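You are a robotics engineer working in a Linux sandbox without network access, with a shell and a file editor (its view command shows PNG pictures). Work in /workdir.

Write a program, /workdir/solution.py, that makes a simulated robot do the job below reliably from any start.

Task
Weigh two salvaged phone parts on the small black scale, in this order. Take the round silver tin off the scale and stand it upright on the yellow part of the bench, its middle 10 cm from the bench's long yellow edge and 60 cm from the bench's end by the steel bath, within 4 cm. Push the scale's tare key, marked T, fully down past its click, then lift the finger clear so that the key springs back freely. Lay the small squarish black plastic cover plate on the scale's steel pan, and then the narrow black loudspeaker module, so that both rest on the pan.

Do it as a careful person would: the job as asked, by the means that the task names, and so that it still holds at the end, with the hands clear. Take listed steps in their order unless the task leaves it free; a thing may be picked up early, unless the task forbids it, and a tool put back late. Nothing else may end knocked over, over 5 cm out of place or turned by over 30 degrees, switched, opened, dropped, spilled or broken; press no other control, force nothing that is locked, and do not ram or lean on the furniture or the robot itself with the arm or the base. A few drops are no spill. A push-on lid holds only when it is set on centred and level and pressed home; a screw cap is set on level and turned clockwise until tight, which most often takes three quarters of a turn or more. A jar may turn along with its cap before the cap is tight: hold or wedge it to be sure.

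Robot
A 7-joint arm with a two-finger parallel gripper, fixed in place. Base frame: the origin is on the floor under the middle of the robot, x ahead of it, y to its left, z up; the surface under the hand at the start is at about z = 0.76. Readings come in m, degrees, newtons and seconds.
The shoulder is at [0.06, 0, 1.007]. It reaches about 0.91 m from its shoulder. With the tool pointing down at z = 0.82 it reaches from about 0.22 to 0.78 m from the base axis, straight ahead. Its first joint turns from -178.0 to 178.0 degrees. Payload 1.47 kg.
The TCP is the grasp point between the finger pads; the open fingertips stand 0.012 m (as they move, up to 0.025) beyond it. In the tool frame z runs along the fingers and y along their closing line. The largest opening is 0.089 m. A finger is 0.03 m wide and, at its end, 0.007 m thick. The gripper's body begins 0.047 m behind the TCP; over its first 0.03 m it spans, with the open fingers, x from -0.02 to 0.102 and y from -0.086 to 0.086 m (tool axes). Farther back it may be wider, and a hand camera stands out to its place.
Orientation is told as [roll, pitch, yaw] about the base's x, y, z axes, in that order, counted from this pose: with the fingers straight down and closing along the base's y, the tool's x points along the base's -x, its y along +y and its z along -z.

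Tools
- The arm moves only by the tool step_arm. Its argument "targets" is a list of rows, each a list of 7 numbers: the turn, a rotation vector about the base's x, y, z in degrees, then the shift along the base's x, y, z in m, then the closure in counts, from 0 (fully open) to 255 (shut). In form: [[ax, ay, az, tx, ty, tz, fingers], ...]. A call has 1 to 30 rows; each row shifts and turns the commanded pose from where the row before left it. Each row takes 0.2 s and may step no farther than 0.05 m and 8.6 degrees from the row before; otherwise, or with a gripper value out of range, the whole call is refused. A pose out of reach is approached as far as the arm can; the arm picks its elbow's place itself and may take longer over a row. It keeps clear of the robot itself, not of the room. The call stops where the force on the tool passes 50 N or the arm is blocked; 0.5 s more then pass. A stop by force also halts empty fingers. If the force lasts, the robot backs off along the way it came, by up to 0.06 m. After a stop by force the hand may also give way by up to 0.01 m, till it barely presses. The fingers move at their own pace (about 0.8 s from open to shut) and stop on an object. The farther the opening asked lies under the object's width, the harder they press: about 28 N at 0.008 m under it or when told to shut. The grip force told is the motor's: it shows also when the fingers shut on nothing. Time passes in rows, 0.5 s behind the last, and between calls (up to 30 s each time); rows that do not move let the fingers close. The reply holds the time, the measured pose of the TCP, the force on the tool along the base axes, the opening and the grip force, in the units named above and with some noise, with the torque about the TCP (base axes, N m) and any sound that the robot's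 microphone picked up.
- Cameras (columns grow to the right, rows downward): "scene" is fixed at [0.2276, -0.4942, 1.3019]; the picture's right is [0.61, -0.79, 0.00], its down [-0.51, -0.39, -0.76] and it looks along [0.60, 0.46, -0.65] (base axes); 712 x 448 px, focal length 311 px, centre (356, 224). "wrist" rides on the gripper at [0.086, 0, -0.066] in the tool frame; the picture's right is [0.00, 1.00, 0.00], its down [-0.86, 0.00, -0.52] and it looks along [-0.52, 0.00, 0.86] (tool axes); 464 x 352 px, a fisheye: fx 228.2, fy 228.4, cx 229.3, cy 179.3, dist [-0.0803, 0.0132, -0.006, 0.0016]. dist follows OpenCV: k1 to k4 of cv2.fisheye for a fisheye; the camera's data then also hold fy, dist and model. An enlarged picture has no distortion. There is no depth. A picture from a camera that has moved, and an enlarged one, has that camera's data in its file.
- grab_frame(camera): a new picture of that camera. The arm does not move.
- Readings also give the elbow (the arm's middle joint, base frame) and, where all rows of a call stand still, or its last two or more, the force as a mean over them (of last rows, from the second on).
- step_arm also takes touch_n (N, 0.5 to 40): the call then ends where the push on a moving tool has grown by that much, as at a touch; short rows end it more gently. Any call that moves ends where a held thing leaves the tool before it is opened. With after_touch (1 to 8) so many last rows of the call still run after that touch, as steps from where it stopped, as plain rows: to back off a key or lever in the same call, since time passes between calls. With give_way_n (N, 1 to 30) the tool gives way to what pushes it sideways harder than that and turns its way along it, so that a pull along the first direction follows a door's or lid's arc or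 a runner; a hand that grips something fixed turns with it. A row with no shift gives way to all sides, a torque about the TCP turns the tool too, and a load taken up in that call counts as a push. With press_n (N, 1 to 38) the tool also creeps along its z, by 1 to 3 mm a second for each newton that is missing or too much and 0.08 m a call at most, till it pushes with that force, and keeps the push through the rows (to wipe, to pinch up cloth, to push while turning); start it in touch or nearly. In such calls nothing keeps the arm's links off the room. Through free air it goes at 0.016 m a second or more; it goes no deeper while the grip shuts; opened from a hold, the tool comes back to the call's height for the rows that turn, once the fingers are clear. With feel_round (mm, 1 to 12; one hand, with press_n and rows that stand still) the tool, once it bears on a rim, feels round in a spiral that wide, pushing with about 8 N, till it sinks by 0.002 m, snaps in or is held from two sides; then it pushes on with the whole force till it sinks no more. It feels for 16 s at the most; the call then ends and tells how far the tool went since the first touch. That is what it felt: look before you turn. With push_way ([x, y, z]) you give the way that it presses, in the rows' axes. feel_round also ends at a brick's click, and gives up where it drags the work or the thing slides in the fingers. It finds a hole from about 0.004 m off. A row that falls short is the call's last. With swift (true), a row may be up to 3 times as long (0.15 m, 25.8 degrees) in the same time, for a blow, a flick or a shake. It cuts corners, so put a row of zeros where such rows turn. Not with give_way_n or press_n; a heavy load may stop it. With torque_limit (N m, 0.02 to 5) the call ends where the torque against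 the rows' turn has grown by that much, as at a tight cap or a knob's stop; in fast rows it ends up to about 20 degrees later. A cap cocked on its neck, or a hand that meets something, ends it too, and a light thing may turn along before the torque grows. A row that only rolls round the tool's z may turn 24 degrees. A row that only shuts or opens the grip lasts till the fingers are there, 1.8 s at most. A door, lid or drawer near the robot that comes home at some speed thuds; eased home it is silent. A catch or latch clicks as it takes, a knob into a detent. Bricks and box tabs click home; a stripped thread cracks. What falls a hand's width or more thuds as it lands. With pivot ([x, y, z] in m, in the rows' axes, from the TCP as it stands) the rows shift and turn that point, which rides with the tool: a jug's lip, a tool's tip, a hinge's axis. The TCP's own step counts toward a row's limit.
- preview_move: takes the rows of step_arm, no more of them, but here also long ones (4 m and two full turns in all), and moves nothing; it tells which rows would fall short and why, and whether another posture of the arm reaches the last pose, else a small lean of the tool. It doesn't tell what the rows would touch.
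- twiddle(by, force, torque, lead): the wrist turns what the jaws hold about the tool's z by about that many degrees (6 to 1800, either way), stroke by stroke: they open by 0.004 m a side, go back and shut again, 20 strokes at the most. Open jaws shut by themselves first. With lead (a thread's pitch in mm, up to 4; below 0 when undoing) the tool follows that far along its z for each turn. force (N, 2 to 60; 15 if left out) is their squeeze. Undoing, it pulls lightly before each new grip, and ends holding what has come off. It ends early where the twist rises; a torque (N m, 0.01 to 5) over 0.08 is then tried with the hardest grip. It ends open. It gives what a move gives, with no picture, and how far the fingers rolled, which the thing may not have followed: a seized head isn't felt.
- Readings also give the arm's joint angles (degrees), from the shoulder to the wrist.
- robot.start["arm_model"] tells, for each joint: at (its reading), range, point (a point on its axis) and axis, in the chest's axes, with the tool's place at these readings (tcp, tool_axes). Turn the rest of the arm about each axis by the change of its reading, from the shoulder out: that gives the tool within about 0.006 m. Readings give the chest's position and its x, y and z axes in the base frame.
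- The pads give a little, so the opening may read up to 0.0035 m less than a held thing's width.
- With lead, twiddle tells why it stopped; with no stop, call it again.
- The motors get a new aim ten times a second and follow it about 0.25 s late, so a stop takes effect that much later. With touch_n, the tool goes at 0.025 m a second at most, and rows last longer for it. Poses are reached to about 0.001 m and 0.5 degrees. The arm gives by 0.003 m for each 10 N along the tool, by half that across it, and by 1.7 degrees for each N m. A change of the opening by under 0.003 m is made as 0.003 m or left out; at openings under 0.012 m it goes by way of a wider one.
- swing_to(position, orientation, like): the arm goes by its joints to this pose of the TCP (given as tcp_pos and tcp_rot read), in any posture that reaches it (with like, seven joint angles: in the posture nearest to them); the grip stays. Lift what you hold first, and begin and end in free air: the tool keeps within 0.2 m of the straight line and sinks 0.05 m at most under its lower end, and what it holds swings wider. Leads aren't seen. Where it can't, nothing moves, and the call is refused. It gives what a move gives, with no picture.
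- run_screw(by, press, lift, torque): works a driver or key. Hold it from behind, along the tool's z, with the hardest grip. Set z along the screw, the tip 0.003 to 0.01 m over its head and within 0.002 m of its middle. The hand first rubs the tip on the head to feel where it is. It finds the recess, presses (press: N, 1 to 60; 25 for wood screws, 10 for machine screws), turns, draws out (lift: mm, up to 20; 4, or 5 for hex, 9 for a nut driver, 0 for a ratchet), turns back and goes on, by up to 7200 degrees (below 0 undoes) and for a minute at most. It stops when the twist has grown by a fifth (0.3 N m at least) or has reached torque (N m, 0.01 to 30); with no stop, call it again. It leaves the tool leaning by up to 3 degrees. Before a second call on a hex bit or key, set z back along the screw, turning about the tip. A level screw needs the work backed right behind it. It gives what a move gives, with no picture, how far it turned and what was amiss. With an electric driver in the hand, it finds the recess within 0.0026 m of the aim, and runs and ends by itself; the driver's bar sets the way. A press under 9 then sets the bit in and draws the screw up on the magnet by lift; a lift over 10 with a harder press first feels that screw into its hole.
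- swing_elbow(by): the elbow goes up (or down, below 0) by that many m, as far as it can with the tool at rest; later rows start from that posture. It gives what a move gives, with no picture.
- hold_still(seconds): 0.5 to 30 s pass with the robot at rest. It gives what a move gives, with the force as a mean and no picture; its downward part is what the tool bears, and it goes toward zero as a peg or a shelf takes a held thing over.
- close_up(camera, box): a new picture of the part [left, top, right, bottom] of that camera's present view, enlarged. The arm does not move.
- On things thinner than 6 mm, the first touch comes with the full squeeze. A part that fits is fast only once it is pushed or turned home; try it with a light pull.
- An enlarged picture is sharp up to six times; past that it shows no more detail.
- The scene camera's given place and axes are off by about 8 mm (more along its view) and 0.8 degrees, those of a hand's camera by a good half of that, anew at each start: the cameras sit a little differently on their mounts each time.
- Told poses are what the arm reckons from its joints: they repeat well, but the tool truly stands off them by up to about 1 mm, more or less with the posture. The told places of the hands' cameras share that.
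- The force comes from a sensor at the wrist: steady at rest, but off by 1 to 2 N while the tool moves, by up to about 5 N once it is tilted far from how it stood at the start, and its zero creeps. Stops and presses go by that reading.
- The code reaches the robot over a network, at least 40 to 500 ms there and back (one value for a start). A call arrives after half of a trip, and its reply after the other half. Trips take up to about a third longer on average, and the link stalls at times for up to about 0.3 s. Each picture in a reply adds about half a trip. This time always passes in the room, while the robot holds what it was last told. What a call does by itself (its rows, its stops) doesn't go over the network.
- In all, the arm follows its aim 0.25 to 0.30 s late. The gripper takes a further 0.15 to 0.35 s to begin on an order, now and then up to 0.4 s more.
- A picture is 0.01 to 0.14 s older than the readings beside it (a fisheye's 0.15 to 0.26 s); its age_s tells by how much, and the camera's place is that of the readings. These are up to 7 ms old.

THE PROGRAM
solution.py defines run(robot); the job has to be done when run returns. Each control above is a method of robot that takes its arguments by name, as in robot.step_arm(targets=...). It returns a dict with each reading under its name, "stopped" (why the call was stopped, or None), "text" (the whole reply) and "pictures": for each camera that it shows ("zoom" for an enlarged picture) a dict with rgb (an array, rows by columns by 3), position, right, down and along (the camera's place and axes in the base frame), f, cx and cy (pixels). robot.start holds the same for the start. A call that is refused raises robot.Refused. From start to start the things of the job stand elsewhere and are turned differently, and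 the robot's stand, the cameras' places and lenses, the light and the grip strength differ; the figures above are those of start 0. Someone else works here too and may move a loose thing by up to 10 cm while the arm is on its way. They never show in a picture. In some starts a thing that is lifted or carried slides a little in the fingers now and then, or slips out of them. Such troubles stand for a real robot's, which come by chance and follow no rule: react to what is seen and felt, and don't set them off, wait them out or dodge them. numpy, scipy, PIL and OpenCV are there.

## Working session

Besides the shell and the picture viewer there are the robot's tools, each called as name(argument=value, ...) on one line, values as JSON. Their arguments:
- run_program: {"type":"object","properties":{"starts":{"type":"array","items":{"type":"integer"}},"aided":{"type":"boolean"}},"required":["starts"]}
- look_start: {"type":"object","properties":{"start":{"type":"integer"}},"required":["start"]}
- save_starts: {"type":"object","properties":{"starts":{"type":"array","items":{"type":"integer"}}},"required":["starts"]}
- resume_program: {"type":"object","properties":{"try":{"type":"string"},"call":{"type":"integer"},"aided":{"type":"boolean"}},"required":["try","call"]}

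Start 0 reads:
t: 0.0
tcp_pos: [0.4394, 0.3035, 1.0267]
tcp_rot: [0.0, 0.0, 0.0]
contact_force: [0.0, 0.0, 0.0]
ft_torque: [0.0, 0.0, 0.0]
opening: 0.0887
grip_force: 0.1
joint angles: [35.5, 1.4, 3.2, 105.4, -0.1, 73.2, -141.3]
elbow: [0.1071, 0.0373, 1.2988]
chest position: [-0.0, -0.0001, 1.0072]
chest axes: [[1.0, 0.0004, 0.0], [-0.0004, 1.0, 0.0], [0.0, 0.0, 1.0]]
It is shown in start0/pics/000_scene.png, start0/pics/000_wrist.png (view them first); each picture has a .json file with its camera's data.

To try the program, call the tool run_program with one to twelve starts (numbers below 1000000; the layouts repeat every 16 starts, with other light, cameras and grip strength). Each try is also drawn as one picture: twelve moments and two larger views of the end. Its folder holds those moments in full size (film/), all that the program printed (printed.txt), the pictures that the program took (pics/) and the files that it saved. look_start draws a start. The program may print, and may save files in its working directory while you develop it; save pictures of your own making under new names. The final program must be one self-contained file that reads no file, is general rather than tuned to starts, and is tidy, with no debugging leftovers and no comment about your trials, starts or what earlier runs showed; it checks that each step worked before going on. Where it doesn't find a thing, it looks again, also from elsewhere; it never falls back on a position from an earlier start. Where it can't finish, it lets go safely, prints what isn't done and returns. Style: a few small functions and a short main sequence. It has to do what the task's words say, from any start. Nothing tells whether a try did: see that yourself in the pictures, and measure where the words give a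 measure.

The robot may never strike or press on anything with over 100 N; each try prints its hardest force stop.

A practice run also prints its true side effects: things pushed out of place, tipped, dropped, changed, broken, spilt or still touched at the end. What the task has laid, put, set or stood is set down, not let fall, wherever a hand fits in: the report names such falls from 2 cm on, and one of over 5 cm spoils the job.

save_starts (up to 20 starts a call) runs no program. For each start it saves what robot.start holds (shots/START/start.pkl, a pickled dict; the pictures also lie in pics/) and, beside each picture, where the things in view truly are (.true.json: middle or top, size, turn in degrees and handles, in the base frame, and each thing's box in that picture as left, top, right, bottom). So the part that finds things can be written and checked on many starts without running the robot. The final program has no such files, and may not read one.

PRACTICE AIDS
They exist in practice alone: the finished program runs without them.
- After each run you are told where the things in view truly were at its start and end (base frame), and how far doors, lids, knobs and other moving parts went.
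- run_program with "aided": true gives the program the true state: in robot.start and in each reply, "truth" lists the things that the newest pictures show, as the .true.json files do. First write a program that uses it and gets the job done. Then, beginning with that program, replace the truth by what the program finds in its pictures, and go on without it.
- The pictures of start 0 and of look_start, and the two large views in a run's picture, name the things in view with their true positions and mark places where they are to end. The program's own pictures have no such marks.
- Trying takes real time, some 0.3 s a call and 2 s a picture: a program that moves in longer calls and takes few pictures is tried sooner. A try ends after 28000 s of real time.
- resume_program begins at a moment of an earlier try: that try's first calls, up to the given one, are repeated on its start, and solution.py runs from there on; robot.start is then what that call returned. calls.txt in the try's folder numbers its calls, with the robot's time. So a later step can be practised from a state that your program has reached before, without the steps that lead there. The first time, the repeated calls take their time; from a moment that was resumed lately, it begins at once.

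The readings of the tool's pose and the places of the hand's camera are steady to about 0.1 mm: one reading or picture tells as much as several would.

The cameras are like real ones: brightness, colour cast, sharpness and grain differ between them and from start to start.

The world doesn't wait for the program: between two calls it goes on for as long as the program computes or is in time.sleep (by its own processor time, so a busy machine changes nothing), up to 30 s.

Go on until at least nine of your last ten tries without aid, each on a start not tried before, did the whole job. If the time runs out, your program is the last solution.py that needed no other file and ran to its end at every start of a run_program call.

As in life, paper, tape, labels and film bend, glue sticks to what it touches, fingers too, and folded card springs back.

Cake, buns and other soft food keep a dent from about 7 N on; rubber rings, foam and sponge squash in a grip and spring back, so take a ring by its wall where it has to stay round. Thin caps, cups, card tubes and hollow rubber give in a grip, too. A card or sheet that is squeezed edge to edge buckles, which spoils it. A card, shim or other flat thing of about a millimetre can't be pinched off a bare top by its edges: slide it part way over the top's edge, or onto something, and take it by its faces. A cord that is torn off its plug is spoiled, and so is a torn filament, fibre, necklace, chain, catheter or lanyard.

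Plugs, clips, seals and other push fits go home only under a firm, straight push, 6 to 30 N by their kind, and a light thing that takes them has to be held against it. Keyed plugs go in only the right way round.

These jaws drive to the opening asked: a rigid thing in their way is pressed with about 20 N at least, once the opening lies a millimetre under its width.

```bash
cd /workdir; ls -laR . | head -50; cat start0/pics/*.json; nproc; free -g; python -V; pip list 2>/dev/null | head -80
```

```text
.:
total 16
drwxr-xr-x  4 agent agent 4096 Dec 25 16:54 .
drwxr-xr-x 22 root  root  4096 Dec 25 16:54 ..
drwxr-xr-x  2 agent agent 4096 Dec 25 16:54 pics
drwxr-xr-x  3 agent agent 4096 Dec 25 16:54 start0

./pics:
total 8
drwxr-xr-x 2 agent agent 4096 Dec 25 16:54 .
drwxr-xr-x 4 agent agent 4096 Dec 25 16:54 ..

./start0:
total 12
drwxr-xr-x 3 agent agent 4096 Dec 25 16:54 .
drwxr-xr-x 4 agent agent 4096 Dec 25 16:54 ..
drwxr-xr-x 2 agent agent 4096 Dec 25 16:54 pics

./start0/pics:
total 684
drwxr-xr-x 2 agent agent   4096 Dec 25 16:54 .
drwxr-xr-x 3 agent agent   4096 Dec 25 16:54 ..
-rw-r--r-- 1 agent agent    199 Jan  1  1970 000_scene.json
-rw-r--r-- 1 agent agent 412421 Jan  1  1970 000_scene.png
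-rw-r--r-- 1 agent agent    269 Jan  1  1970 000_wrist.json
-rw-r--r-- 1 agent agent 270130 Jan  1  1970 000_wrist.png
{"position": [0.2276, -0.4942, 1.3019], "right": [0.6094, -0.7929, 0.0], "down": [-0.5135, -0.3947, -0.7619], "along": [0.6041, 0.4643, -0.6477], "f": 311.4, "cx": 356.0, "cy": 224.0, "age_s": 0.034}{"position": [0.3534, 0.3042, 1.0931], "right": [-0.0008, 1.0, -0.0006], "down": [0.8555, 0.0009, 0.5177], "along": [0.5177, -0.0, -0.8555], "f": 228.2, "cx": 229.3, "cy": 179.3, "fy": 228.4, "dist": [-0.0803, 0.0132, -0.006, 0.0016], "model": "fisheye", "age_s": 0.19}2
               total        used        free      shared  buff/cache   available
Mem:               3           0           3           0           0           3
Swap:              0           0           0
Python 3.13.15
```

View /workdir/start0/pics/000_scene.png

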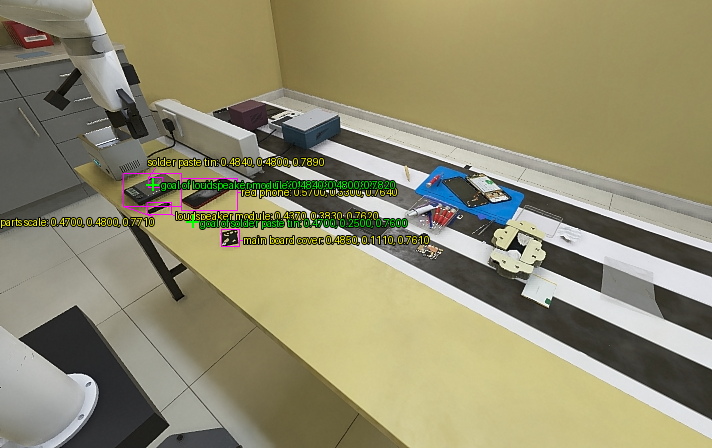

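View /workdir/start0/pics/000_wrist.png

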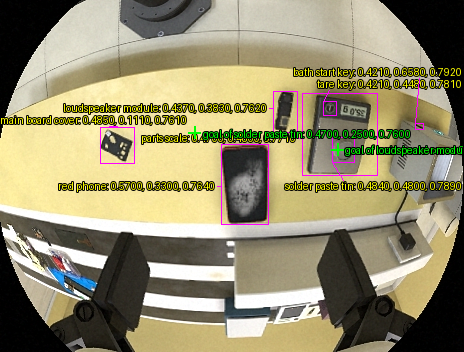

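save_starts(starts=[0,1,2,3,4,5,6,7,8,9,10,11,12,13,14,15])

```text
shots/0: start.pkl, pics/000_scene.true.json, pics/000_wrist.true.json
shots/1: start.pkl, pics/000_scene.true.json, pics/000_wrist.true.json
shots/2: start.pkl, pics/000_scene.true.json, pics/000_wrist.true.json
shots/3: start.pkl, pics/000_scene.true.json, pics/000_wrist.true.json
shots/4: start.pkl, pics/000_scene.true.json, pics/000_wrist.true.json
shots/5: start.pkl, pics/000_scene.true.json, pics/000_wrist.true.json
shots/6: start.pkl, pics/000_scene.true.json, pics/000_wrist.true.json
shots/7: start.pkl, pics/000_scene.true.json, pics/000_wrist.true.json
shots/8: start.pkl, pics/000_scene.true.json, pics/000_wrist.true.json
shots/9: start.pkl, pics/000_scene.true.json, pics/000_wrist.true.json
shots/10: start.pkl, pics/000_scene.true.json, pics/000_wrist.true.json
shots/11: start.pkl, pics/000_scene.true.json, pics/000_wrist.true.json
shots/12: start.pkl, pics/000_scene.true.json, pics/000_wrist.true.json
shots/13: start.pkl, pics/000_scene.true.json, pics/000_wrist.true.json
shots/14: start.pkl, pics/000_scene.true.json, pics/000_wrist.true.json
shots/15: start.pkl, pics/000_scene.true.json, pics/000_wrist.true.json
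```

```bash
cd /workdir; python -c "
import numpy, scipy, cv2, PIL; print(numpy.__version__, scipy.__version__, cv2.__version__, PIL.__version__)"; ls -R shots | head -30; ls pics
```

```text
2.3.5 1.16.1 4.12.0 12.3.0
shots:
0
1
10
11
12
13
14
15
2
3
4
5
6
7
8
9

shots/0:
pics
start.pkl

shots/0/pics:
000_scene.json
000_scene.png
000_scene.true.json
000_wrist.json
000_wrist.png
000_wrist.true.json
```

```bash
cd /workdir; cat shots/0/pics/000_wrist.true.json; echo; cat shots/0/pics/000_scene.true.json; echo; python -c "
import pickle
s=pickle.load(open('shots/0/start.pkl','rb'))
for k,v in s.items():
    if k!='pictures': print(k,v)
for k,v in s['pictures'].items(): print(k,{a:(b if a!='rgb' else b.shape) for a,b in v.items()})
"
python -c "
import json
for i in range(16):
    print(i)
    d=json.load(open(f'shots/{i}/pics/000_wrist.true.json'))
    print(d if i<0 else '')
" >/dev/null
python -c "
import cv2,numpy as np
ims=[cv2.imread(f'shots/{i}/pics/000_wrist.png') for i in range(16)]
cv2.imwrite('m_w.png',np.vstack([np.hstack(ims[r*4:r*4+4]) for r in range(4)]))
ims=[cv2.imread(f'shots/{i}/pics/000_scene.png') for i in range(16)]
cv2.imwrite('m_s.png',cv2.resize(np.vstack([np.hstack(ims[r*4:r*4+4]) for r in range(4)]),None,fx=.7,fy=.7,interpolation=cv2.INTER_AREA))
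"
```

```text
{"time_s": 0.0, "things": [{"name": "solder paste tin", "centre": [0.484, 0.48, 0.789], "size": [0.034, 0.034, 0.014], "yaw": 90.0, "tilt": 0, "foot_top_z": [0.782, 0.796], "box": [332, 137, 354, 162]}, {"name": "yellow bench top", "top": [0.51, -0.3, 0.76], "size": [1.14, 0.25], "yaw": 90.0}, {"name": "tare key", "centre": [0.421, 0.448, 0.781], "handles": [[0.421, 0.448, 0.783]], "moves": "slides", "axis": [0.0, 0.0, -1.0], "now": -0.0, "shut_open": [0.0, 0.002], "box": [323, 101, 336, 115]}, {"name": "main board cover", "centre": [0.485, 0.111, 0.761], "size": [0.06, 0.052, 0.003], "yaw": -134.0, "tilt": 0, "foot_top_z": [0.76, 0.763], "box": [100, 127, 134, 163]}, {"name": "scale pan", "top": [0.484, 0.48, 0.782], "size": [0.092, 0.094], "yaw": 90.0}, {"name": "loudspeaker module", "centre": [0.437, 0.383, 0.762], "size": [0.024, 0.061, 0.004], "yaw": 89.0, "tilt": 0, "foot_top_z": [0.76, 0.764], "box": [273, 91, 297, 132]}, {"name": "red phone", "centre": [0.57, 0.33, 0.764], "size": [0.073, 0.153, 0.008], "yaw": 94.0, "tilt": 0, "foot_top_z": [0.76, 0.768], "box": [221, 144, 268, 224]}, {"name": "parts scale", "centre": [0.47, 0.48, 0.771], "size": [0.1, 0.13, 0.022], "yaw": -90.0, "tilt": 0, "foot_top_z": [0.76, 0.782], "box": [302, 93, 377, 175]}, {"name": "bath start key", "centre": [0.421, 0.658, 0.792], "handles": [[0.419, 0.658, 0.792]], "moves": "slides", "axis": [1.0, 0.0, 0.0], "now": -0.0, "shut_open": [0.0, 0.002], "box": [415, 123, 423, 129]}]}
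{"time_s": 0.0, "things": [{"name": "solder paste tin", "centre": [0.484, 0.48, 0.789], "size": [0.034, 0.034, 0.014], "yaw": 90.0, "tilt": 0, "foot_top_z": [0.782, 0.796], "box": [148, 177, 162, 187]}, {"name": "yellow bench top", "top": [0.51, -0.3, 0.76], "size": [1.14, 0.25], "yaw": 90.0}, {"name": "tare key", "centre": [0.421, 0.448, 0.781], "handles": [[0.421, 0.448, 0.783]], "moves": "slides", "axis": [0.0, 0.0, -1.0], "now": -0.0, "shut_open": [0.0, 0.002]}, {"name": "main board cover", "centre": [0.485, 0.111, 0.761], "size": [0.06, 0.052, 0.003], "yaw": -134.0, "tilt": 0, "foot_top_z": [0.76, 0.763], "box": [221, 229, 239, 246]}, {"name": "scale pan", "top": [0.484, 0.48, 0.782], "size": [0.092, 0.094], "yaw": 90.0}, {"name": "loudspeaker module", "centre": [0.437, 0.383, 0.762], "size": [0.024, 0.061, 0.004], "yaw": 89.0, "tilt": 0, "foot_top_z": [0.76, 0.764], "box": [147, 202, 171, 214]}, {"name": "red phone", "centre": [0.57, 0.33, 0.764], "size": [0.073, 0.153, 0.008], "yaw": 94.0, "tilt": 0, "foot_top_z": [0.76, 0.768], "box": [181, 178, 237, 210]}, {"name": "parts scale", "centre": [0.47, 0.48, 0.771], "size": [0.1, 0.13, 0.022], "yaw": -90.0, "tilt": 0, "foot_top_z": [0.76, 0.782], "box": [123, 173, 181, 206]}, {"name": "bath start key", "centre": [0.421, 0.658, 0.792], "handles": [[0.419, 0.658, 0.792]], "moves": "slides", "axis": [1.0, 0.0, 0.0], "now": -0.0, "shut_open": [0.0, 0.002]}]}
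stopped None
text t: 0.0
tcp_pos: [0.4394, 0.3035, 1.0267]
tcp_rot: [0.0, 0.0, 0.0]
contact_force: [0.0, 0.0, 0.0]
ft_torque: [0.0, 0.0, 0.0]
opening: 0.0887
grip_force: 0.1
joint angles: [35.5, 1.4, 3.2, 105.4, -0.1, 73.2, -141.3]
elbow: [0.1071, 0.0373, 1.2988]
chest position: [-0.0, -0.0001, 1.0072]
chest axes: [[1.0, 0.0004, 0.0], [-0.0004, 1.0, 0.0], [0.0, 0.0, 1.0]]
t 0.0
tcp_pos [0.4394, 0.3035, 1.0267]
tcp_rot [0.0, 0.0, 0.0]
contact_force [0.0, 0.0, 0.0]
ft_torque [0.0, 0.0, 0.0]
opening 0.0887
grip_force 0.1
joint angles [35.5, 1.4, 3.2, 105.4, -0.1, 73.2, -141.3]
elbow [0.1071, 0.0373, 1.2988]
chest position [-0.0, -0.0001, 1.0072]
chest axes [[1.0, 0.0004, 0.0], [-0.0004, 1.0, 0.0], [0.0, 0.0, 1.0]]
arm_model {'at': [35.48, 1.41, 3.19, 105.42, -0.08, 73.17, -141.32], 'range': [[-175.0, 175.0], [-116.0, 118.0], [-175.0, 175.0], [-3.0, 181.0], [-175.0, 175.0], [-95.0, 178.0], [-175.0, 175.0]], 'point': [[0.06, 0.0, 0.0], [0.06, 0.0, 0.0], [0.0659, 0.0042, 0.2929], [0.1068, 0.037, 0.2916], [0.3803, 0.2559, 0.2667], [0.3803, 0.2559, 0.2667], [0.4396, 0.3034, 0.1697]], 'axis': [[0.0, 0.0, 1.0], [-0.5805, 0.8143, 0.0], [0.02, 0.0143, 0.9997], [-0.6249, 0.7807, 0.0014], [0.7471, 0.5984, -0.2895], [-0.6252, 0.7805, 0.0001], [0.0, 0.0001, -1.0]], 'slides': [False, False, False, False, False, False, False], 'tcp': [0.4396, 0.3034, 0.0199], 'tool_axes': [[-1.0, -0.0003, 0.0], [-0.0003, 1.0, 0.0001], [0.0, 0.0001, -1.0]]}
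scene {'position': array([ 0.2276, -0.4942,  1.3019]), 'right': array([ 0.6094, -0.7929,  0.    ]), 'down': array([-0.5135, -0.3947, -0.7619]), 'along': array([ 0.6041,  0.4643, -0.6477]), 'f': 311.4, 'cx': 356.0, 'cy': 224.0, 'age_s': 0.034, 'rgb': (448, 712, 3)}
wrist {'position': array([0.3534, 0.3042, 1.0931]), 'right': array([-8.e-04,  1.e+00, -6.e-04]), 'down': array([0.8555, 0.0009, 0.5177]), 'along': array([ 0.5177, -0.    , -0.8555]), 'f': 228.2, 'cx': 229.3, 'cy': 179.3, 'fy': 228.4, 'dist': array([-0.0803,  0.0132, -0.006 ,  0.0016]), 'model': 'fisheye', 'age_s': 0.19, 'rgb': (352, 464, 3)}
```

View /workdir/m_w.png

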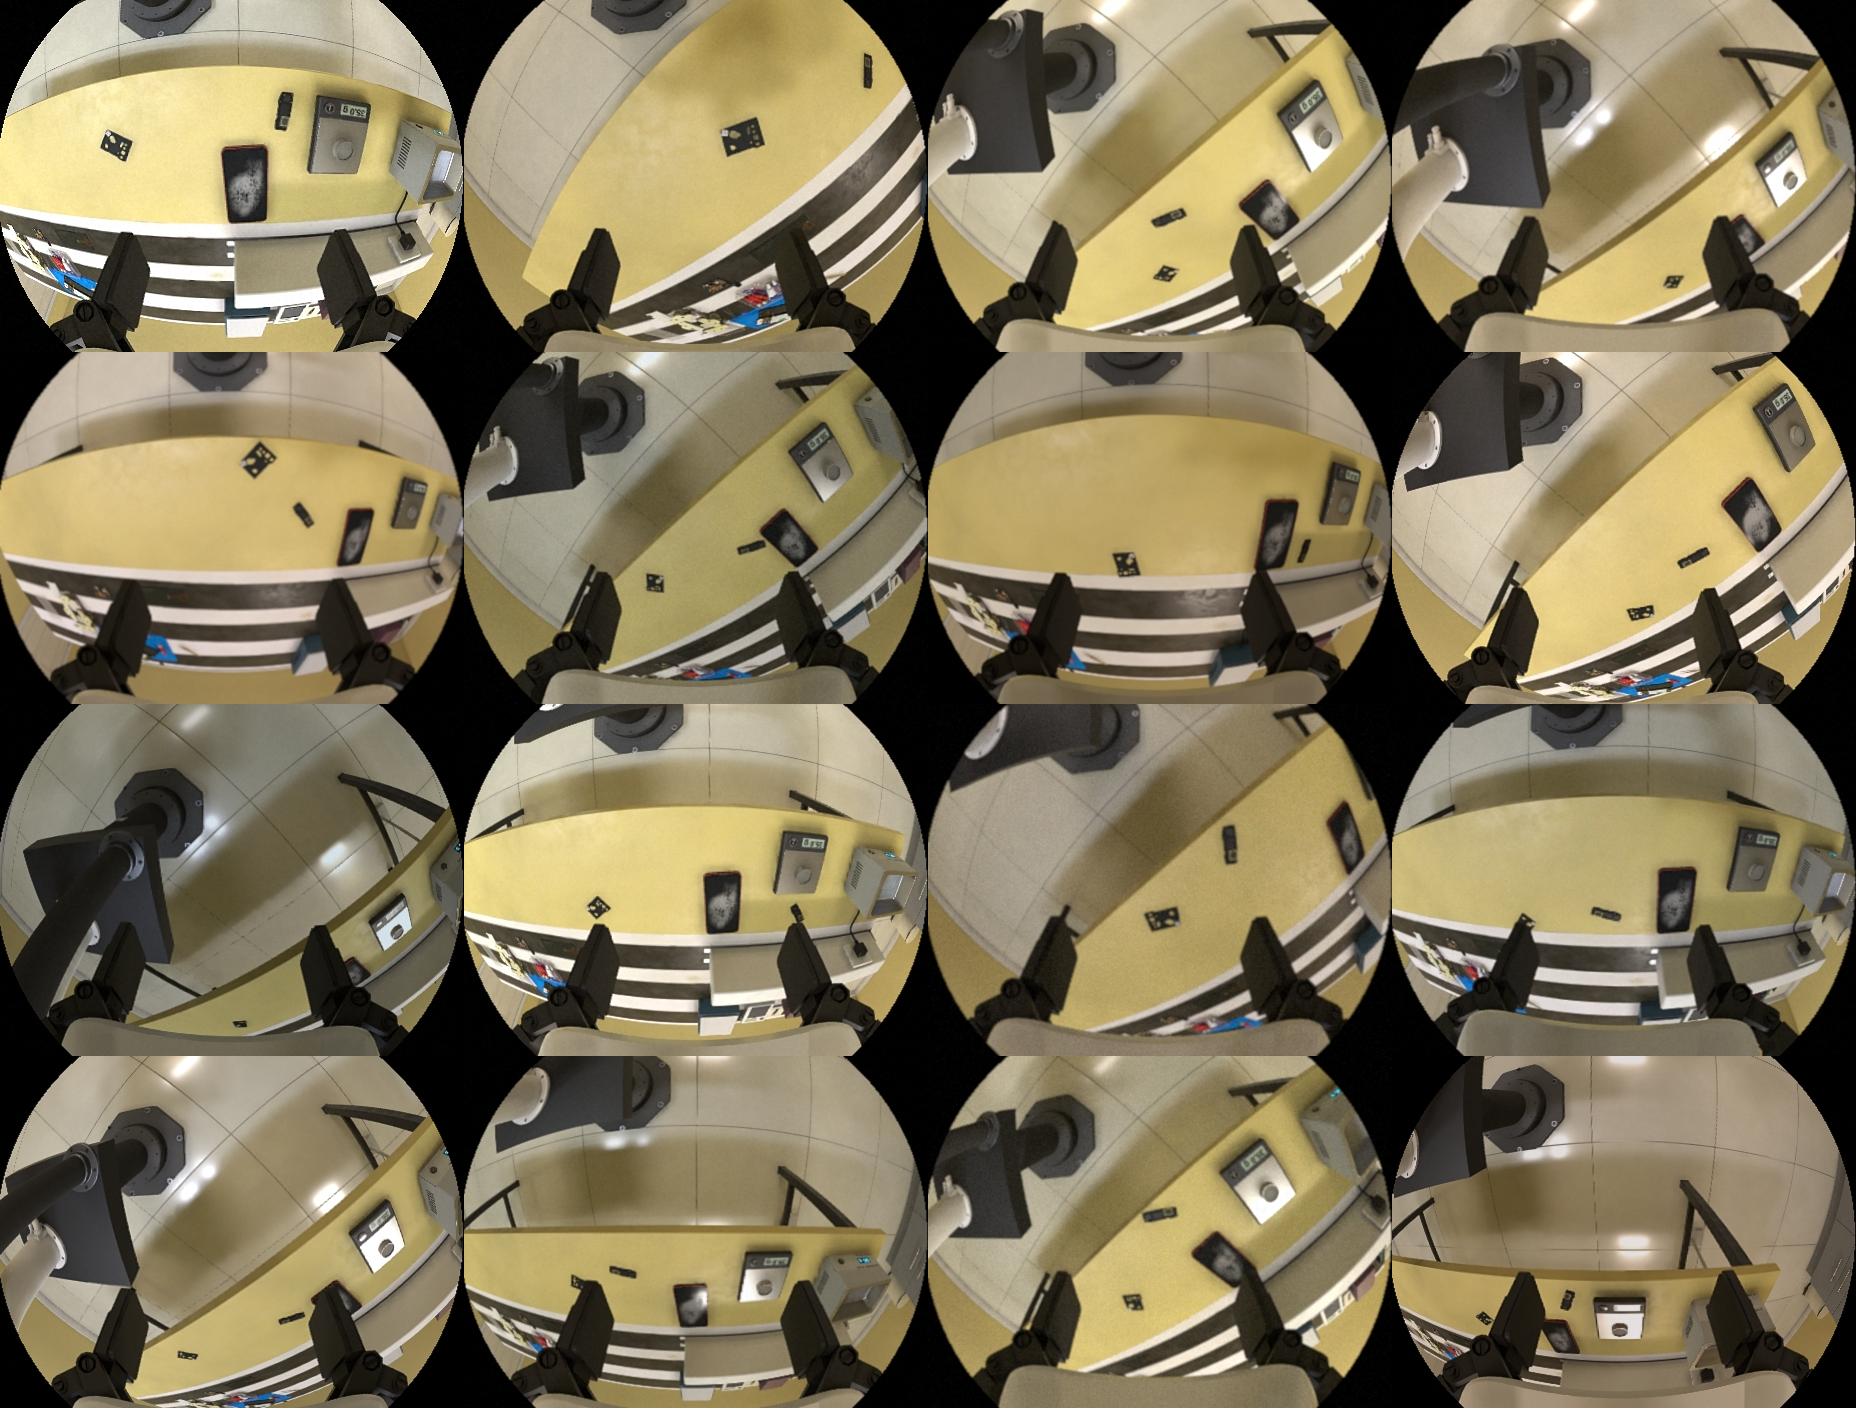

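View /workdir/m_s.png

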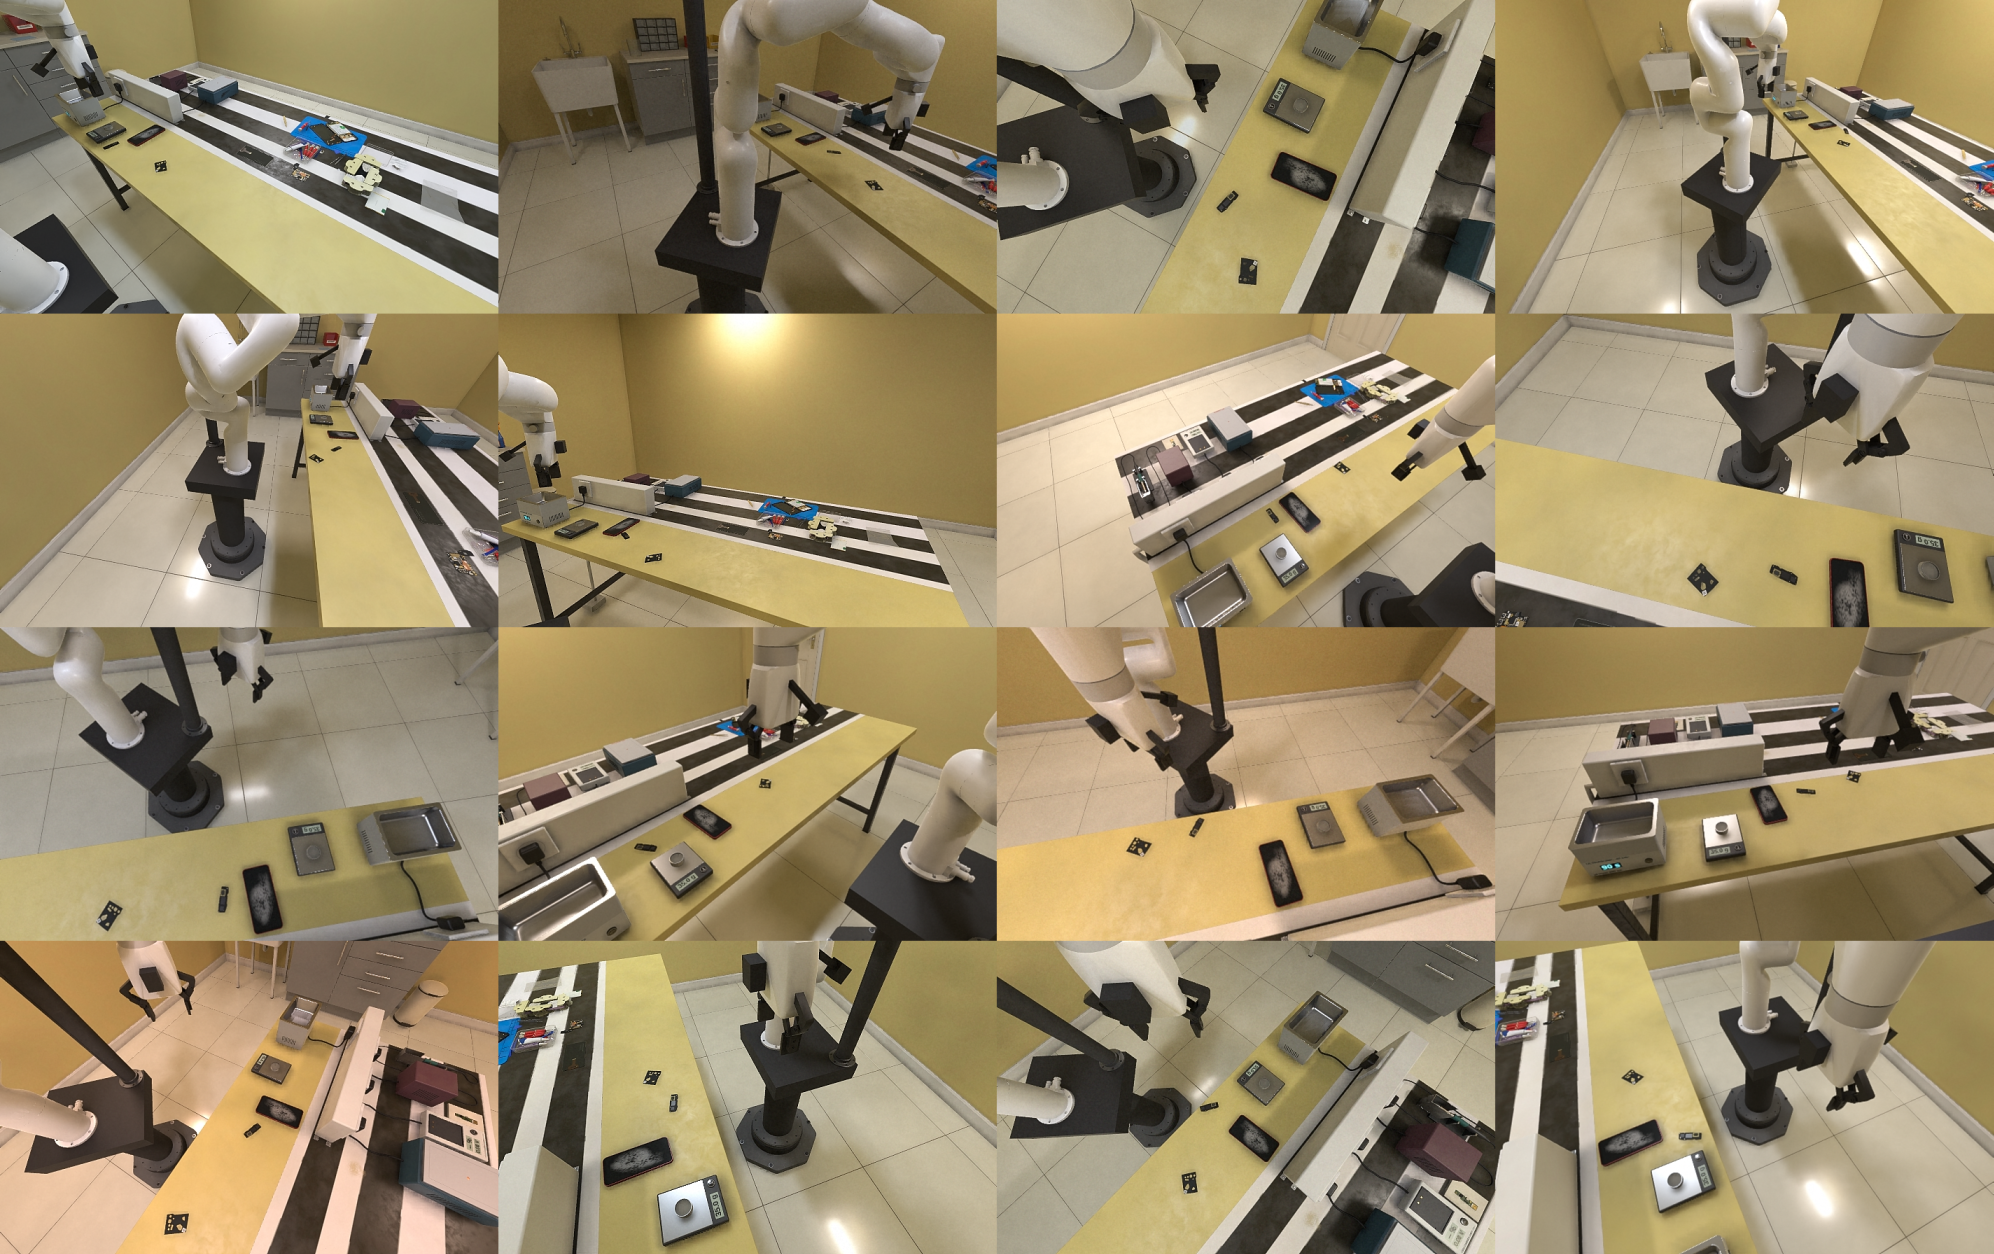

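```bash
cd /workdir; cat > truth.py <<'E'
import json,pickle,numpy as np
def load(i):
    s=pickle.load(open(f'shots/{i}/start.pkl','rb'))
    T={}
    for c in ('scene','wrist'):
        for t in json.load(open(f'shots/{i}/pics/000_{c}.true.json'))['things']: T[t['name']]=t
    return s,T
if __name__=='__main__':
  for i in range(16):
    s,T=load(i)
    print('==',i,s['tcp_pos'],s['tcp_rot'],s['joint angles'],'chest',s['chest position'],'scene',s['pictures']['scene']['position'],s['pictures']['scene']['f'],s['pictures']['wrist']['f'])
    for n,t in sorted(T.items()): print('   ',n,t.get('centre',t.get('top')),t.get('size'),t.get('yaw'))
E
python truth.py
```

```text
== 0 [0.4394, 0.3035, 1.0267] [0.0, 0.0, 0.0] [35.5, 1.4, 3.2, 105.4, -0.1, 73.2, -141.3] chest [-0.0, -0.0001, 1.0072] scene [ 0.2276 -0.4942  1.3019] 311.4 228.2
    bath start key [0.421, 0.658, 0.792] None None
    loudspeaker module [0.437, 0.383, 0.762] [0.024, 0.061, 0.004] 89.0
    main board cover [0.485, 0.111, 0.761] [0.06, 0.052, 0.003] -134.0
    parts scale [0.47, 0.48, 0.771] [0.1, 0.13, 0.022] -90.0
    red phone [0.57, 0.33, 0.764] [0.073, 0.153, 0.008] 94.0
    scale pan [0.484, 0.48, 0.782] [0.092, 0.094] 90.0
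    solder paste tin [0.484, 0.48, 0.789] [0.034, 0.034, 0.014] 90.0
    tare key [0.421, 0.448, 0.781] None None
    yellow bench top [0.51, -0.3, 0.76] [1.14, 0.25] 90.0
== 1 [0.4665, 0.2593, 0.9793] [0.0, 0.0, 0.0] [25.1, 2.0, 7.5, 112.5, -0.3, 65.5, -147.3] chest [0.0001, -0.0001, 1.0071] scene [ 0.2175 -0.4913  1.3046] 355.7 228.2
    display panel [0.691, 0.435, 0.761] [0.136, 0.066, 0.003] 136.0
    glue cap [0.821, 0.429, 0.779] [0.011, 0.011, 0.024] -80.0
    loudspeaker module [0.346, 0.534, 0.762] [0.024, 0.061, 0.004] -81.0
    main board cover [0.481, 0.323, 0.761] [0.06, 0.052, 0.003] -81.0
    phone main board [0.836, 0.321, 0.761] [0.074, 0.077, 0.002] 135.0
    scale pan [0.074, 0.682, 0.782] [0.092, 0.094] 135.0
    solder paste tin [0.074, 0.682, 0.789] [0.034, 0.034, 0.014] 135.0
    yellow bench top [0.643, 0.148, 0.76] [1.14, 0.25] 135.0
== 2 [0.0778, 0.4194, 0.9876] [0.0, 0.0, 0.1] [86.9, -10.2, 0.7, 124.5, 0.1, 65.7, -92.6] chest [0.0, -0.0, 1.0071] scene [0.2186 0.5004 1.2996] 307.6 228.2
    bath start key [-0.097, 0.763, 0.792] None None
    loudspeaker module [0.243, 0.439, 0.762] [0.024, 0.061, 0.004] -146.0
    main board cover [0.413, 0.438, 0.761] [0.06, 0.052, 0.003] 144.0
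    parts scale [0.064, 0.672, 0.771] [0.1, 0.13, 0.022] -45.0
    red phone [0.24, 0.636, 0.764] [0.073, 0.153, 0.008] 139.0
    scale pan [0.074, 0.682, 0.782] [0.092, 0.094] 135.0
    solder paste tin [0.074, 0.682, 0.789] [0.034, 0.034, 0.014] 135.0
    tare key [0.052, 0.614, 0.781] None None
    yellow bench top [0.643, 0.148, 0.76] [1.14, 0.25] 135.0
== 3 [-0.0084, 0.3675, 0.9949] [0.0, 0.0, 0.0] [99.3, -19.5, 1.1, 132.0, 0.4, 67.5, -79.9] chest [-0.0002, -0.0, 1.007] scene [ 0.3956 -0.4928  1.3038] 282.6 228.2
    loudspeaker module [0.371, 0.633, 0.762] [0.024, 0.061, 0.004] 26.0
    main board cover [0.379, 0.492, 0.761] [0.06, 0.052, 0.003] -19.0
    parts scale [0.064, 0.672, 0.771] [0.1, 0.13, 0.022] -45.0
    red phone [0.24, 0.636, 0.764] [0.073, 0.153, 0.008] 139.0
    scale pan [0.074, 0.682, 0.782] [0.092, 0.094] 135.0
    solder paste tin [0.074, 0.682, 0.789] [0.034, 0.034, 0.014] 135.0
    tare key [0.052, 0.614, 0.781] None None
    yellow bench top [0.643, 0.148, 0.76] [1.14, 0.25] 135.0
== 4 [0.4058, 0.0465, 1.078] [-0.1, 0.0, -0.1] [81.3, -47.3, -47.7, 120.4, -33.1, 94.8, -138.4] chest [-0.0, 0.0001, 1.007] scene [ 0.2187 -0.6422  1.3032] 270.0 228.2
    loudspeaker module [0.515, 0.19, 0.762] [0.024, 0.061, 0.004] 137.0
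    main board cover [0.41, 0.094, 0.761] [0.06, 0.052, 0.003] -54.0
    scale pan [0.484, 0.48, 0.782] [0.092, 0.094] 90.0
    solder paste tin [0.484, 0.48, 0.789] [0.034, 0.034, 0.014] 90.0
    tare key [0.421, 0.448, 0.781] None None
    yellow bench top [0.51, -0.3, 0.76] [1.14, 0.25] 90.0
== 5 [0.1146, 0.4665, 1.0652] [0.0, 0.0, -0.1] [81.9, -2.0, 1.4, 103.0, 0.1, 78.9, -96.7] chest [0.0, 0.0001, 1.0071] scene [ 0.4037 -0.4907  1.307 ] 366.6 228.2
    loudspeaker module [0.292, 0.583, 0.762] [0.024, 0.061, 0.004] 25.0
    main board cover [0.395, 0.374, 0.761] [0.06, 0.052, 0.003] 162.0
    parts scale [0.099, 0.707, 0.771] [0.1, 0.13, 0.022] -45.0
    red phone [0.276, 0.672, 0.764] [0.073, 0.153, 0.008] 139.0
    scale pan [0.109, 0.717, 0.782] [0.092, 0.094] 135.0
    solder paste tin [0.109, 0.717, 0.789] [0.034, 0.034, 0.014] 135.0
    tare key [0.087, 0.65, 0.781] None None
    yellow bench top [0.679, 0.184, 0.76] [1.14, 0.25] 135.0
== 6 [0.4497, 0.1102, 1.0158] [0.0, 0.0, 0.0] [95.8, -40.1, -62.1, 121.2, -35.1, 82.1, -133.9] chest [-0.0002, 0.0001, 1.0069] scene [0.4056 0.6466 1.461 ] 300.2 228.2
    heat pad plug [0.772, 0.36, 0.845] [0.036, 0.04, 0.043] 90.0
    loudspeaker module [0.608, 0.42, 0.762] [0.024, 0.061, 0.004] 97.0
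    main board cover [0.629, 0.052, 0.761] [0.06, 0.052, 0.003] 175.0
    parts scale [0.47, 0.48, 0.771] [0.1, 0.13, 0.022] -90.0
    red phone [0.57, 0.33, 0.764] [0.073, 0.153, 0.008] 94.0
    scale pan [0.484, 0.48, 0.782] [0.092, 0.094] 90.0
    solder paste tin [0.484, 0.48, 0.789] [0.034, 0.034, 0.014] 90.0
    tare key [0.421, 0.448, 0.781] None None
    yellow bench top [0.51, -0.3, 0.76] [1.14, 0.25] 90.0
== 7 [0.1759, 0.3919, 1.0042] [-0.1, 0.0, -0.1] [73.4, -12.9, 0.1, 124.4, 0.0, 68.6, -106.4] chest [0.0001, -0.0001, 1.0069] scene [0.3975 0.4962 1.3006] 315.1 228.2
    loudspeaker module [0.324, 0.527, 0.762] [0.024, 0.061, 0.004] 38.0
    main board cover [0.475, 0.44, 0.761] [0.06, 0.052, 0.003] 93.0
    parts scale [0.064, 0.672, 0.771] [0.1, 0.13, 0.022] -45.0
    red phone [0.24, 0.636, 0.764] [0.073, 0.153, 0.008] 139.0
    scale pan [0.074, 0.682, 0.782] [0.092, 0.094] 135.0
    solder paste tin [0.074, 0.682, 0.789] [0.034, 0.034, 0.014] 135.0
    tare key [0.052, 0.614, 0.781] None None
    yellow bench top [0.643, 0.148, 0.76] [1.14, 0.25] 135.0
== 8 [-0.1539, 0.3448, 0.9837] [0.0, 0.0, 0.0] [132.0, -13.0, -9.4, 127.7, -2.3, 65.1, -56.2] chest [0.0001, 0.0001, 1.0069] scene [0.2166 0.6475 1.4603] 359.7 228.2
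    loudspeaker module [0.266, 0.596, 0.762] [0.024, 0.061, 0.004] -54.0
    main board cover [0.461, 0.39, 0.761] [0.06, 0.052, 0.003] -3.0
    scale pan [0.038, 0.717, 0.782] [0.092, 0.094] 135.0
    solder paste tin [0.038, 0.717, 0.789] [0.034, 0.034, 0.014] 135.0
    tare key [0.016, 0.65, 0.781] None None
    yellow bench top [0.608, 0.184, 0.76] [1.14, 0.25] 135.0
== 9 [0.3767, 0.2744, 1.0656] [0.0, 0.0, 0.0] [41.8, -11.7, -0.8, 113.1, -0.2, 78.6, -138.9] chest [-0.0001, -0.0, 1.0068] scene [0.0562 0.6441 1.304 ] 367.1 228.2
    loudspeaker module [0.601, 0.511, 0.762] [0.024, 0.061, 0.004] 132.0
    main board cover [0.581, 0.057, 0.761] [0.06, 0.052, 0.003] -65.0
    parts scale [0.47, 0.48, 0.771] [0.1, 0.13, 0.022] -90.0
    red phone [0.57, 0.33, 0.764] [0.073, 0.153, 0.008] 94.0
    scale pan [0.484, 0.48, 0.782] [0.092, 0.094] 90.0
    solder paste tin [0.484, 0.48, 0.789] [0.034, 0.034, 0.014] 90.0
    tare key [0.421, 0.448, 0.781] None None
    yellow bench top [0.51, -0.3, 0.76] [1.14, 0.25] 90.0
== 10 [0.2757, 0.3101, 0.989] [0.1, -0.1, 0.0] [55.6, -18.6, -0.3, 132.1, -0.1, 66.4, -124.7] chest [-0.0002, 0.0001, 1.007] scene [0.3952 0.6468 1.3012] 269.6 228.2
    loudspeaker module [0.309, 0.412, 0.762] [0.024, 0.061, 0.004] 107.0
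    main board cover [0.444, 0.317, 0.761] [0.06, 0.052, 0.003] 94.0
    red phone [0.276, 0.672, 0.764] [0.073, 0.153, 0.008] 139.0
    scale pan [0.109, 0.717, 0.782] [0.092, 0.094] 135.0
    solder paste tin [0.109, 0.717, 0.789] [0.034, 0.034, 0.014] 135.0
    tare key [0.087, 0.65, 0.781] None None
    yellow bench top [0.679, 0.184, 0.76] [1.14, 0.25] 135.0
== 11 [0.4069, 0.2204, 1.0407] [0.0, 0.0, 0.0] [57.8, -14.4, -22.6, 118.6, -5.7, 74.8, -142.6] chest [-0.0001, 0.0003, 1.0071] scene [0.0576 0.4983 1.303 ] 357.6 228.2
    loudspeaker module [0.599, 0.195, 0.762] [0.024, 0.061, 0.004] -13.0
    main board cover [0.638, 0.007, 0.761] [0.06, 0.052, 0.003] 128.0
    parts scale [0.47, 0.48, 0.771] [0.1, 0.13, 0.022] -90.0
    red phone [0.57, 0.33, 0.764] [0.073, 0.153, 0.008] 94.0
    scale pan [0.484, 0.48, 0.782] [0.092, 0.094] 90.0
    solder paste tin [0.484, 0.48, 0.789] [0.034, 0.034, 0.014] 90.0
    tare key [0.421, 0.448, 0.781] None None
    yellow bench top [0.51, -0.3, 0.76] [1.14, 0.25] 90.0
== 12 [-0.072, 0.4228, 1.0007] [0.0, 0.0, 0.0] [106.6, -6.3, 0.8, 118.3, 0.1, 68.0, -72.7] chest [0.0001, 0.0, 1.0071] scene [0.3953 0.5015 1.3008] 239.6 228.2
    bath start key [-0.132, 0.798, 0.792] None None
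    loudspeaker module [0.242, 0.564, 0.762] [0.024, 0.061, 0.004] 27.0
    main board cover [0.42, 0.304, 0.761] [0.06, 0.052, 0.003] 64.0
    parts scale [0.028, 0.707, 0.771] [0.1, 0.13, 0.022] -45.0
    red phone [0.205, 0.672, 0.764] [0.073, 0.153, 0.008] 139.0
    scale pan [0.038, 0.717, 0.782] [0.092, 0.094] 135.0
    solder paste tin [0.038, 0.717, 0.789] [0.034, 0.034, 0.014] 135.0
    tare key [0.016, 0.65, 0.781] None None
    yellow bench top [0.608, 0.184, 0.76] [1.14, 0.25] 135.0
== 13 [0.2424, 0.3337, 1.0518] [0.0, 0.0, 0.0] [61.9, -19.2, -0.5, 122.3, -0.2, 76.9, -118.6] chest [0.0, 0.0, 1.0068] scene [0.3976 0.6439 1.3019] 343.9 228.2
    loudspeaker module [0.465, 0.184, 0.762] [0.024, 0.061, 0.004] -7.0
    main board cover [0.512, 0.061, 0.761] [0.06, 0.052, 0.003] 54.0
    parts scale [0.47, 0.48, 0.771] [0.1, 0.13, 0.022] -90.0
    red phone [0.57, 0.33, 0.764] [0.073, 0.153, 0.008] 94.0
    scale pan [0.484, 0.48, 0.782] [0.092, 0.094] 90.0
    solder paste tin [0.484, 0.48, 0.789] [0.034, 0.034, 0.014] 90.0
    tare key [0.421, 0.448, 0.781] None None
    yellow bench top [0.51, -0.3, 0.76] [1.14, 0.25] 90.0
== 14 [0.0111, 0.5253, 1.0446] [0.0, 0.0, 0.0] [94.5, 9.6, 0.9, 92.4, -0.1, 78.0, -84.5] chest [0.0001, 0.0001, 1.0071] scene [0.2175 0.6501 1.2998] 238.6 228.2
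    bath start key [-0.132, 0.798, 0.792] None None
    loudspeaker module [0.098, 0.533, 0.762] [0.024, 0.061, 0.004] -162.0
    main board cover [0.324, 0.474, 0.761] [0.06, 0.052, 0.003] -4.0
    parts scale [0.028, 0.707, 0.771] [0.1, 0.13, 0.022] -45.0
    red phone [0.205, 0.672, 0.764] [0.073, 0.153, 0.008] 139.0
    scale pan [0.038, 0.717, 0.782] [0.092, 0.094] 135.0
    solder paste tin [0.038, 0.717, 0.789] [0.034, 0.034, 0.014] 135.0
    tare key [0.016, 0.65, 0.781] None None
    ultrasonic bath [-0.127, 0.877, 0.818] [0.17, 0.115, 0.116] -45.0
== 15 [0.1722, 0.487, 0.9987] [0.0, 0.0, 0.0] [76.8, 4.6, 0.2, 106.2, 0.0, 69.1, -103.0] chest [0.0001, -0.0001, 1.007] scene [0.3976 0.6448 1.3012] 317.7 228.2
    loudspeaker module [0.424, 0.375, 0.762] [0.024, 0.061, 0.004] -107.0
    main board cover [0.536, 0.108, 0.761] [0.06, 0.052, 0.003] 113.0
    parts scale [0.47, 0.48, 0.771] [0.1, 0.13, 0.022] -90.0
    scale pan [0.484, 0.48, 0.782] [0.092, 0.094] 90.0
    solder paste tin [0.484, 0.48, 0.789] [0.034, 0.034, 0.014] 90.0
    tare key [0.421, 0.448, 0.781] None None
    ultrasonic bath [0.48, 0.71, 0.818] [0.17, 0.115, 0.116] -90.0
    yellow bench top [0.51, -0.3, 0.76] [1.14, 0.25] 90.0
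```

look_start(start=8)

```text
t: 0.0
tcp_pos: [-0.1539, 0.3448, 0.9837]
tcp_rot: [0.0, 0.0, 0.0]
contact_force: [0.0, 0.0, 0.0]
ft_torque: [0.0, 0.0, 0.0]
opening: 0.0889
grip_force: 0.1
joint angles: [132.0, -13.0, -9.4, 127.7, -2.3, 65.1, -56.2]
elbow: [0.0771, -0.0061, 1.3038]
chest position: [0.0001, 0.0001, 1.0069]
chest axes: [[1.0, 0.0, 0.0], [0.0, 1.0, 0.0], [0.0, 0.0, 1.0]]
pictures: runs/002_start8/pics/000_scene.png, runs/002_start8/pics/000_wrist.png
```

View /workdir/runs/002_start8/pics/000_scene.png

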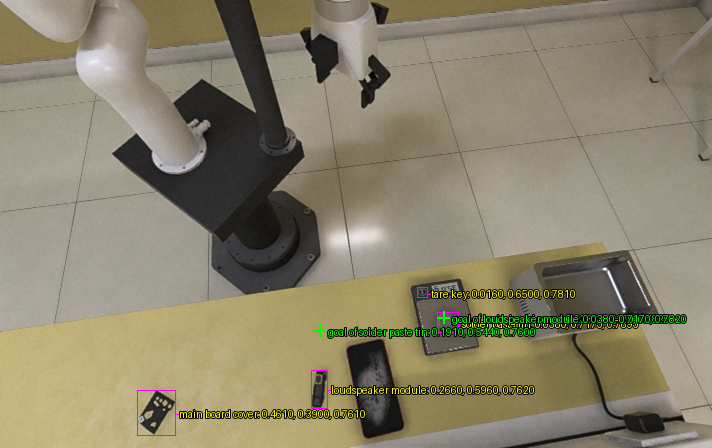

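```bash
cd /workdir; cat > ortho.py <<'E'
import cv2,numpy as np
from truth import load
def project(p,P):
    d=P-p['position']
    x=d@p['right'];y=d@p['down'];z=d@p['along']
    if p.get('model')=='fisheye':
        r=np.hypot(x,y);th=np.arctan2(r,z);k=p['dist']
        td=th*(1+k[0]*th**2+k[1]*th**4+k[2]*th**6+k[3]*th**8)
        s=td/np.maximum(r,1e-9)
        return p['cx']+p['f']*x*s,p['cy']+p['fy']*y*s,th<1.2
    zz=np.maximum(z,1e-6)
    return p['cx']+p['f']*x/zz,p['cy']+p['f']*y/zz,z>0
def ortho(p,z=.76,res=.003):
    xs=np.arange(1.1,-.4,-res);ys=np.arange(1.2,-1.1,-res)
    X,Y=np.meshgrid(xs,ys,indexing='ij')
    u,v,ok=project(p,np.stack([X,Y,X*0+z],-1))
    u[~ok]=-9
    return cv2.remap(p['rgb'][...,::-1],u.astype('f'),v.astype('f'),cv2.INTER_LINEAR)
if __name__=='__main__':
    rows=[]
    for i in (0,2,6,8):
        s,T=load(i)
        rows.append(np.hstack([ortho(s['pictures'][c]) for c in('scene','wrist')]))
    cv2.imwrite('o.png',np.vstack(rows))
E
python ortho.py
```

```text
(no output)
```

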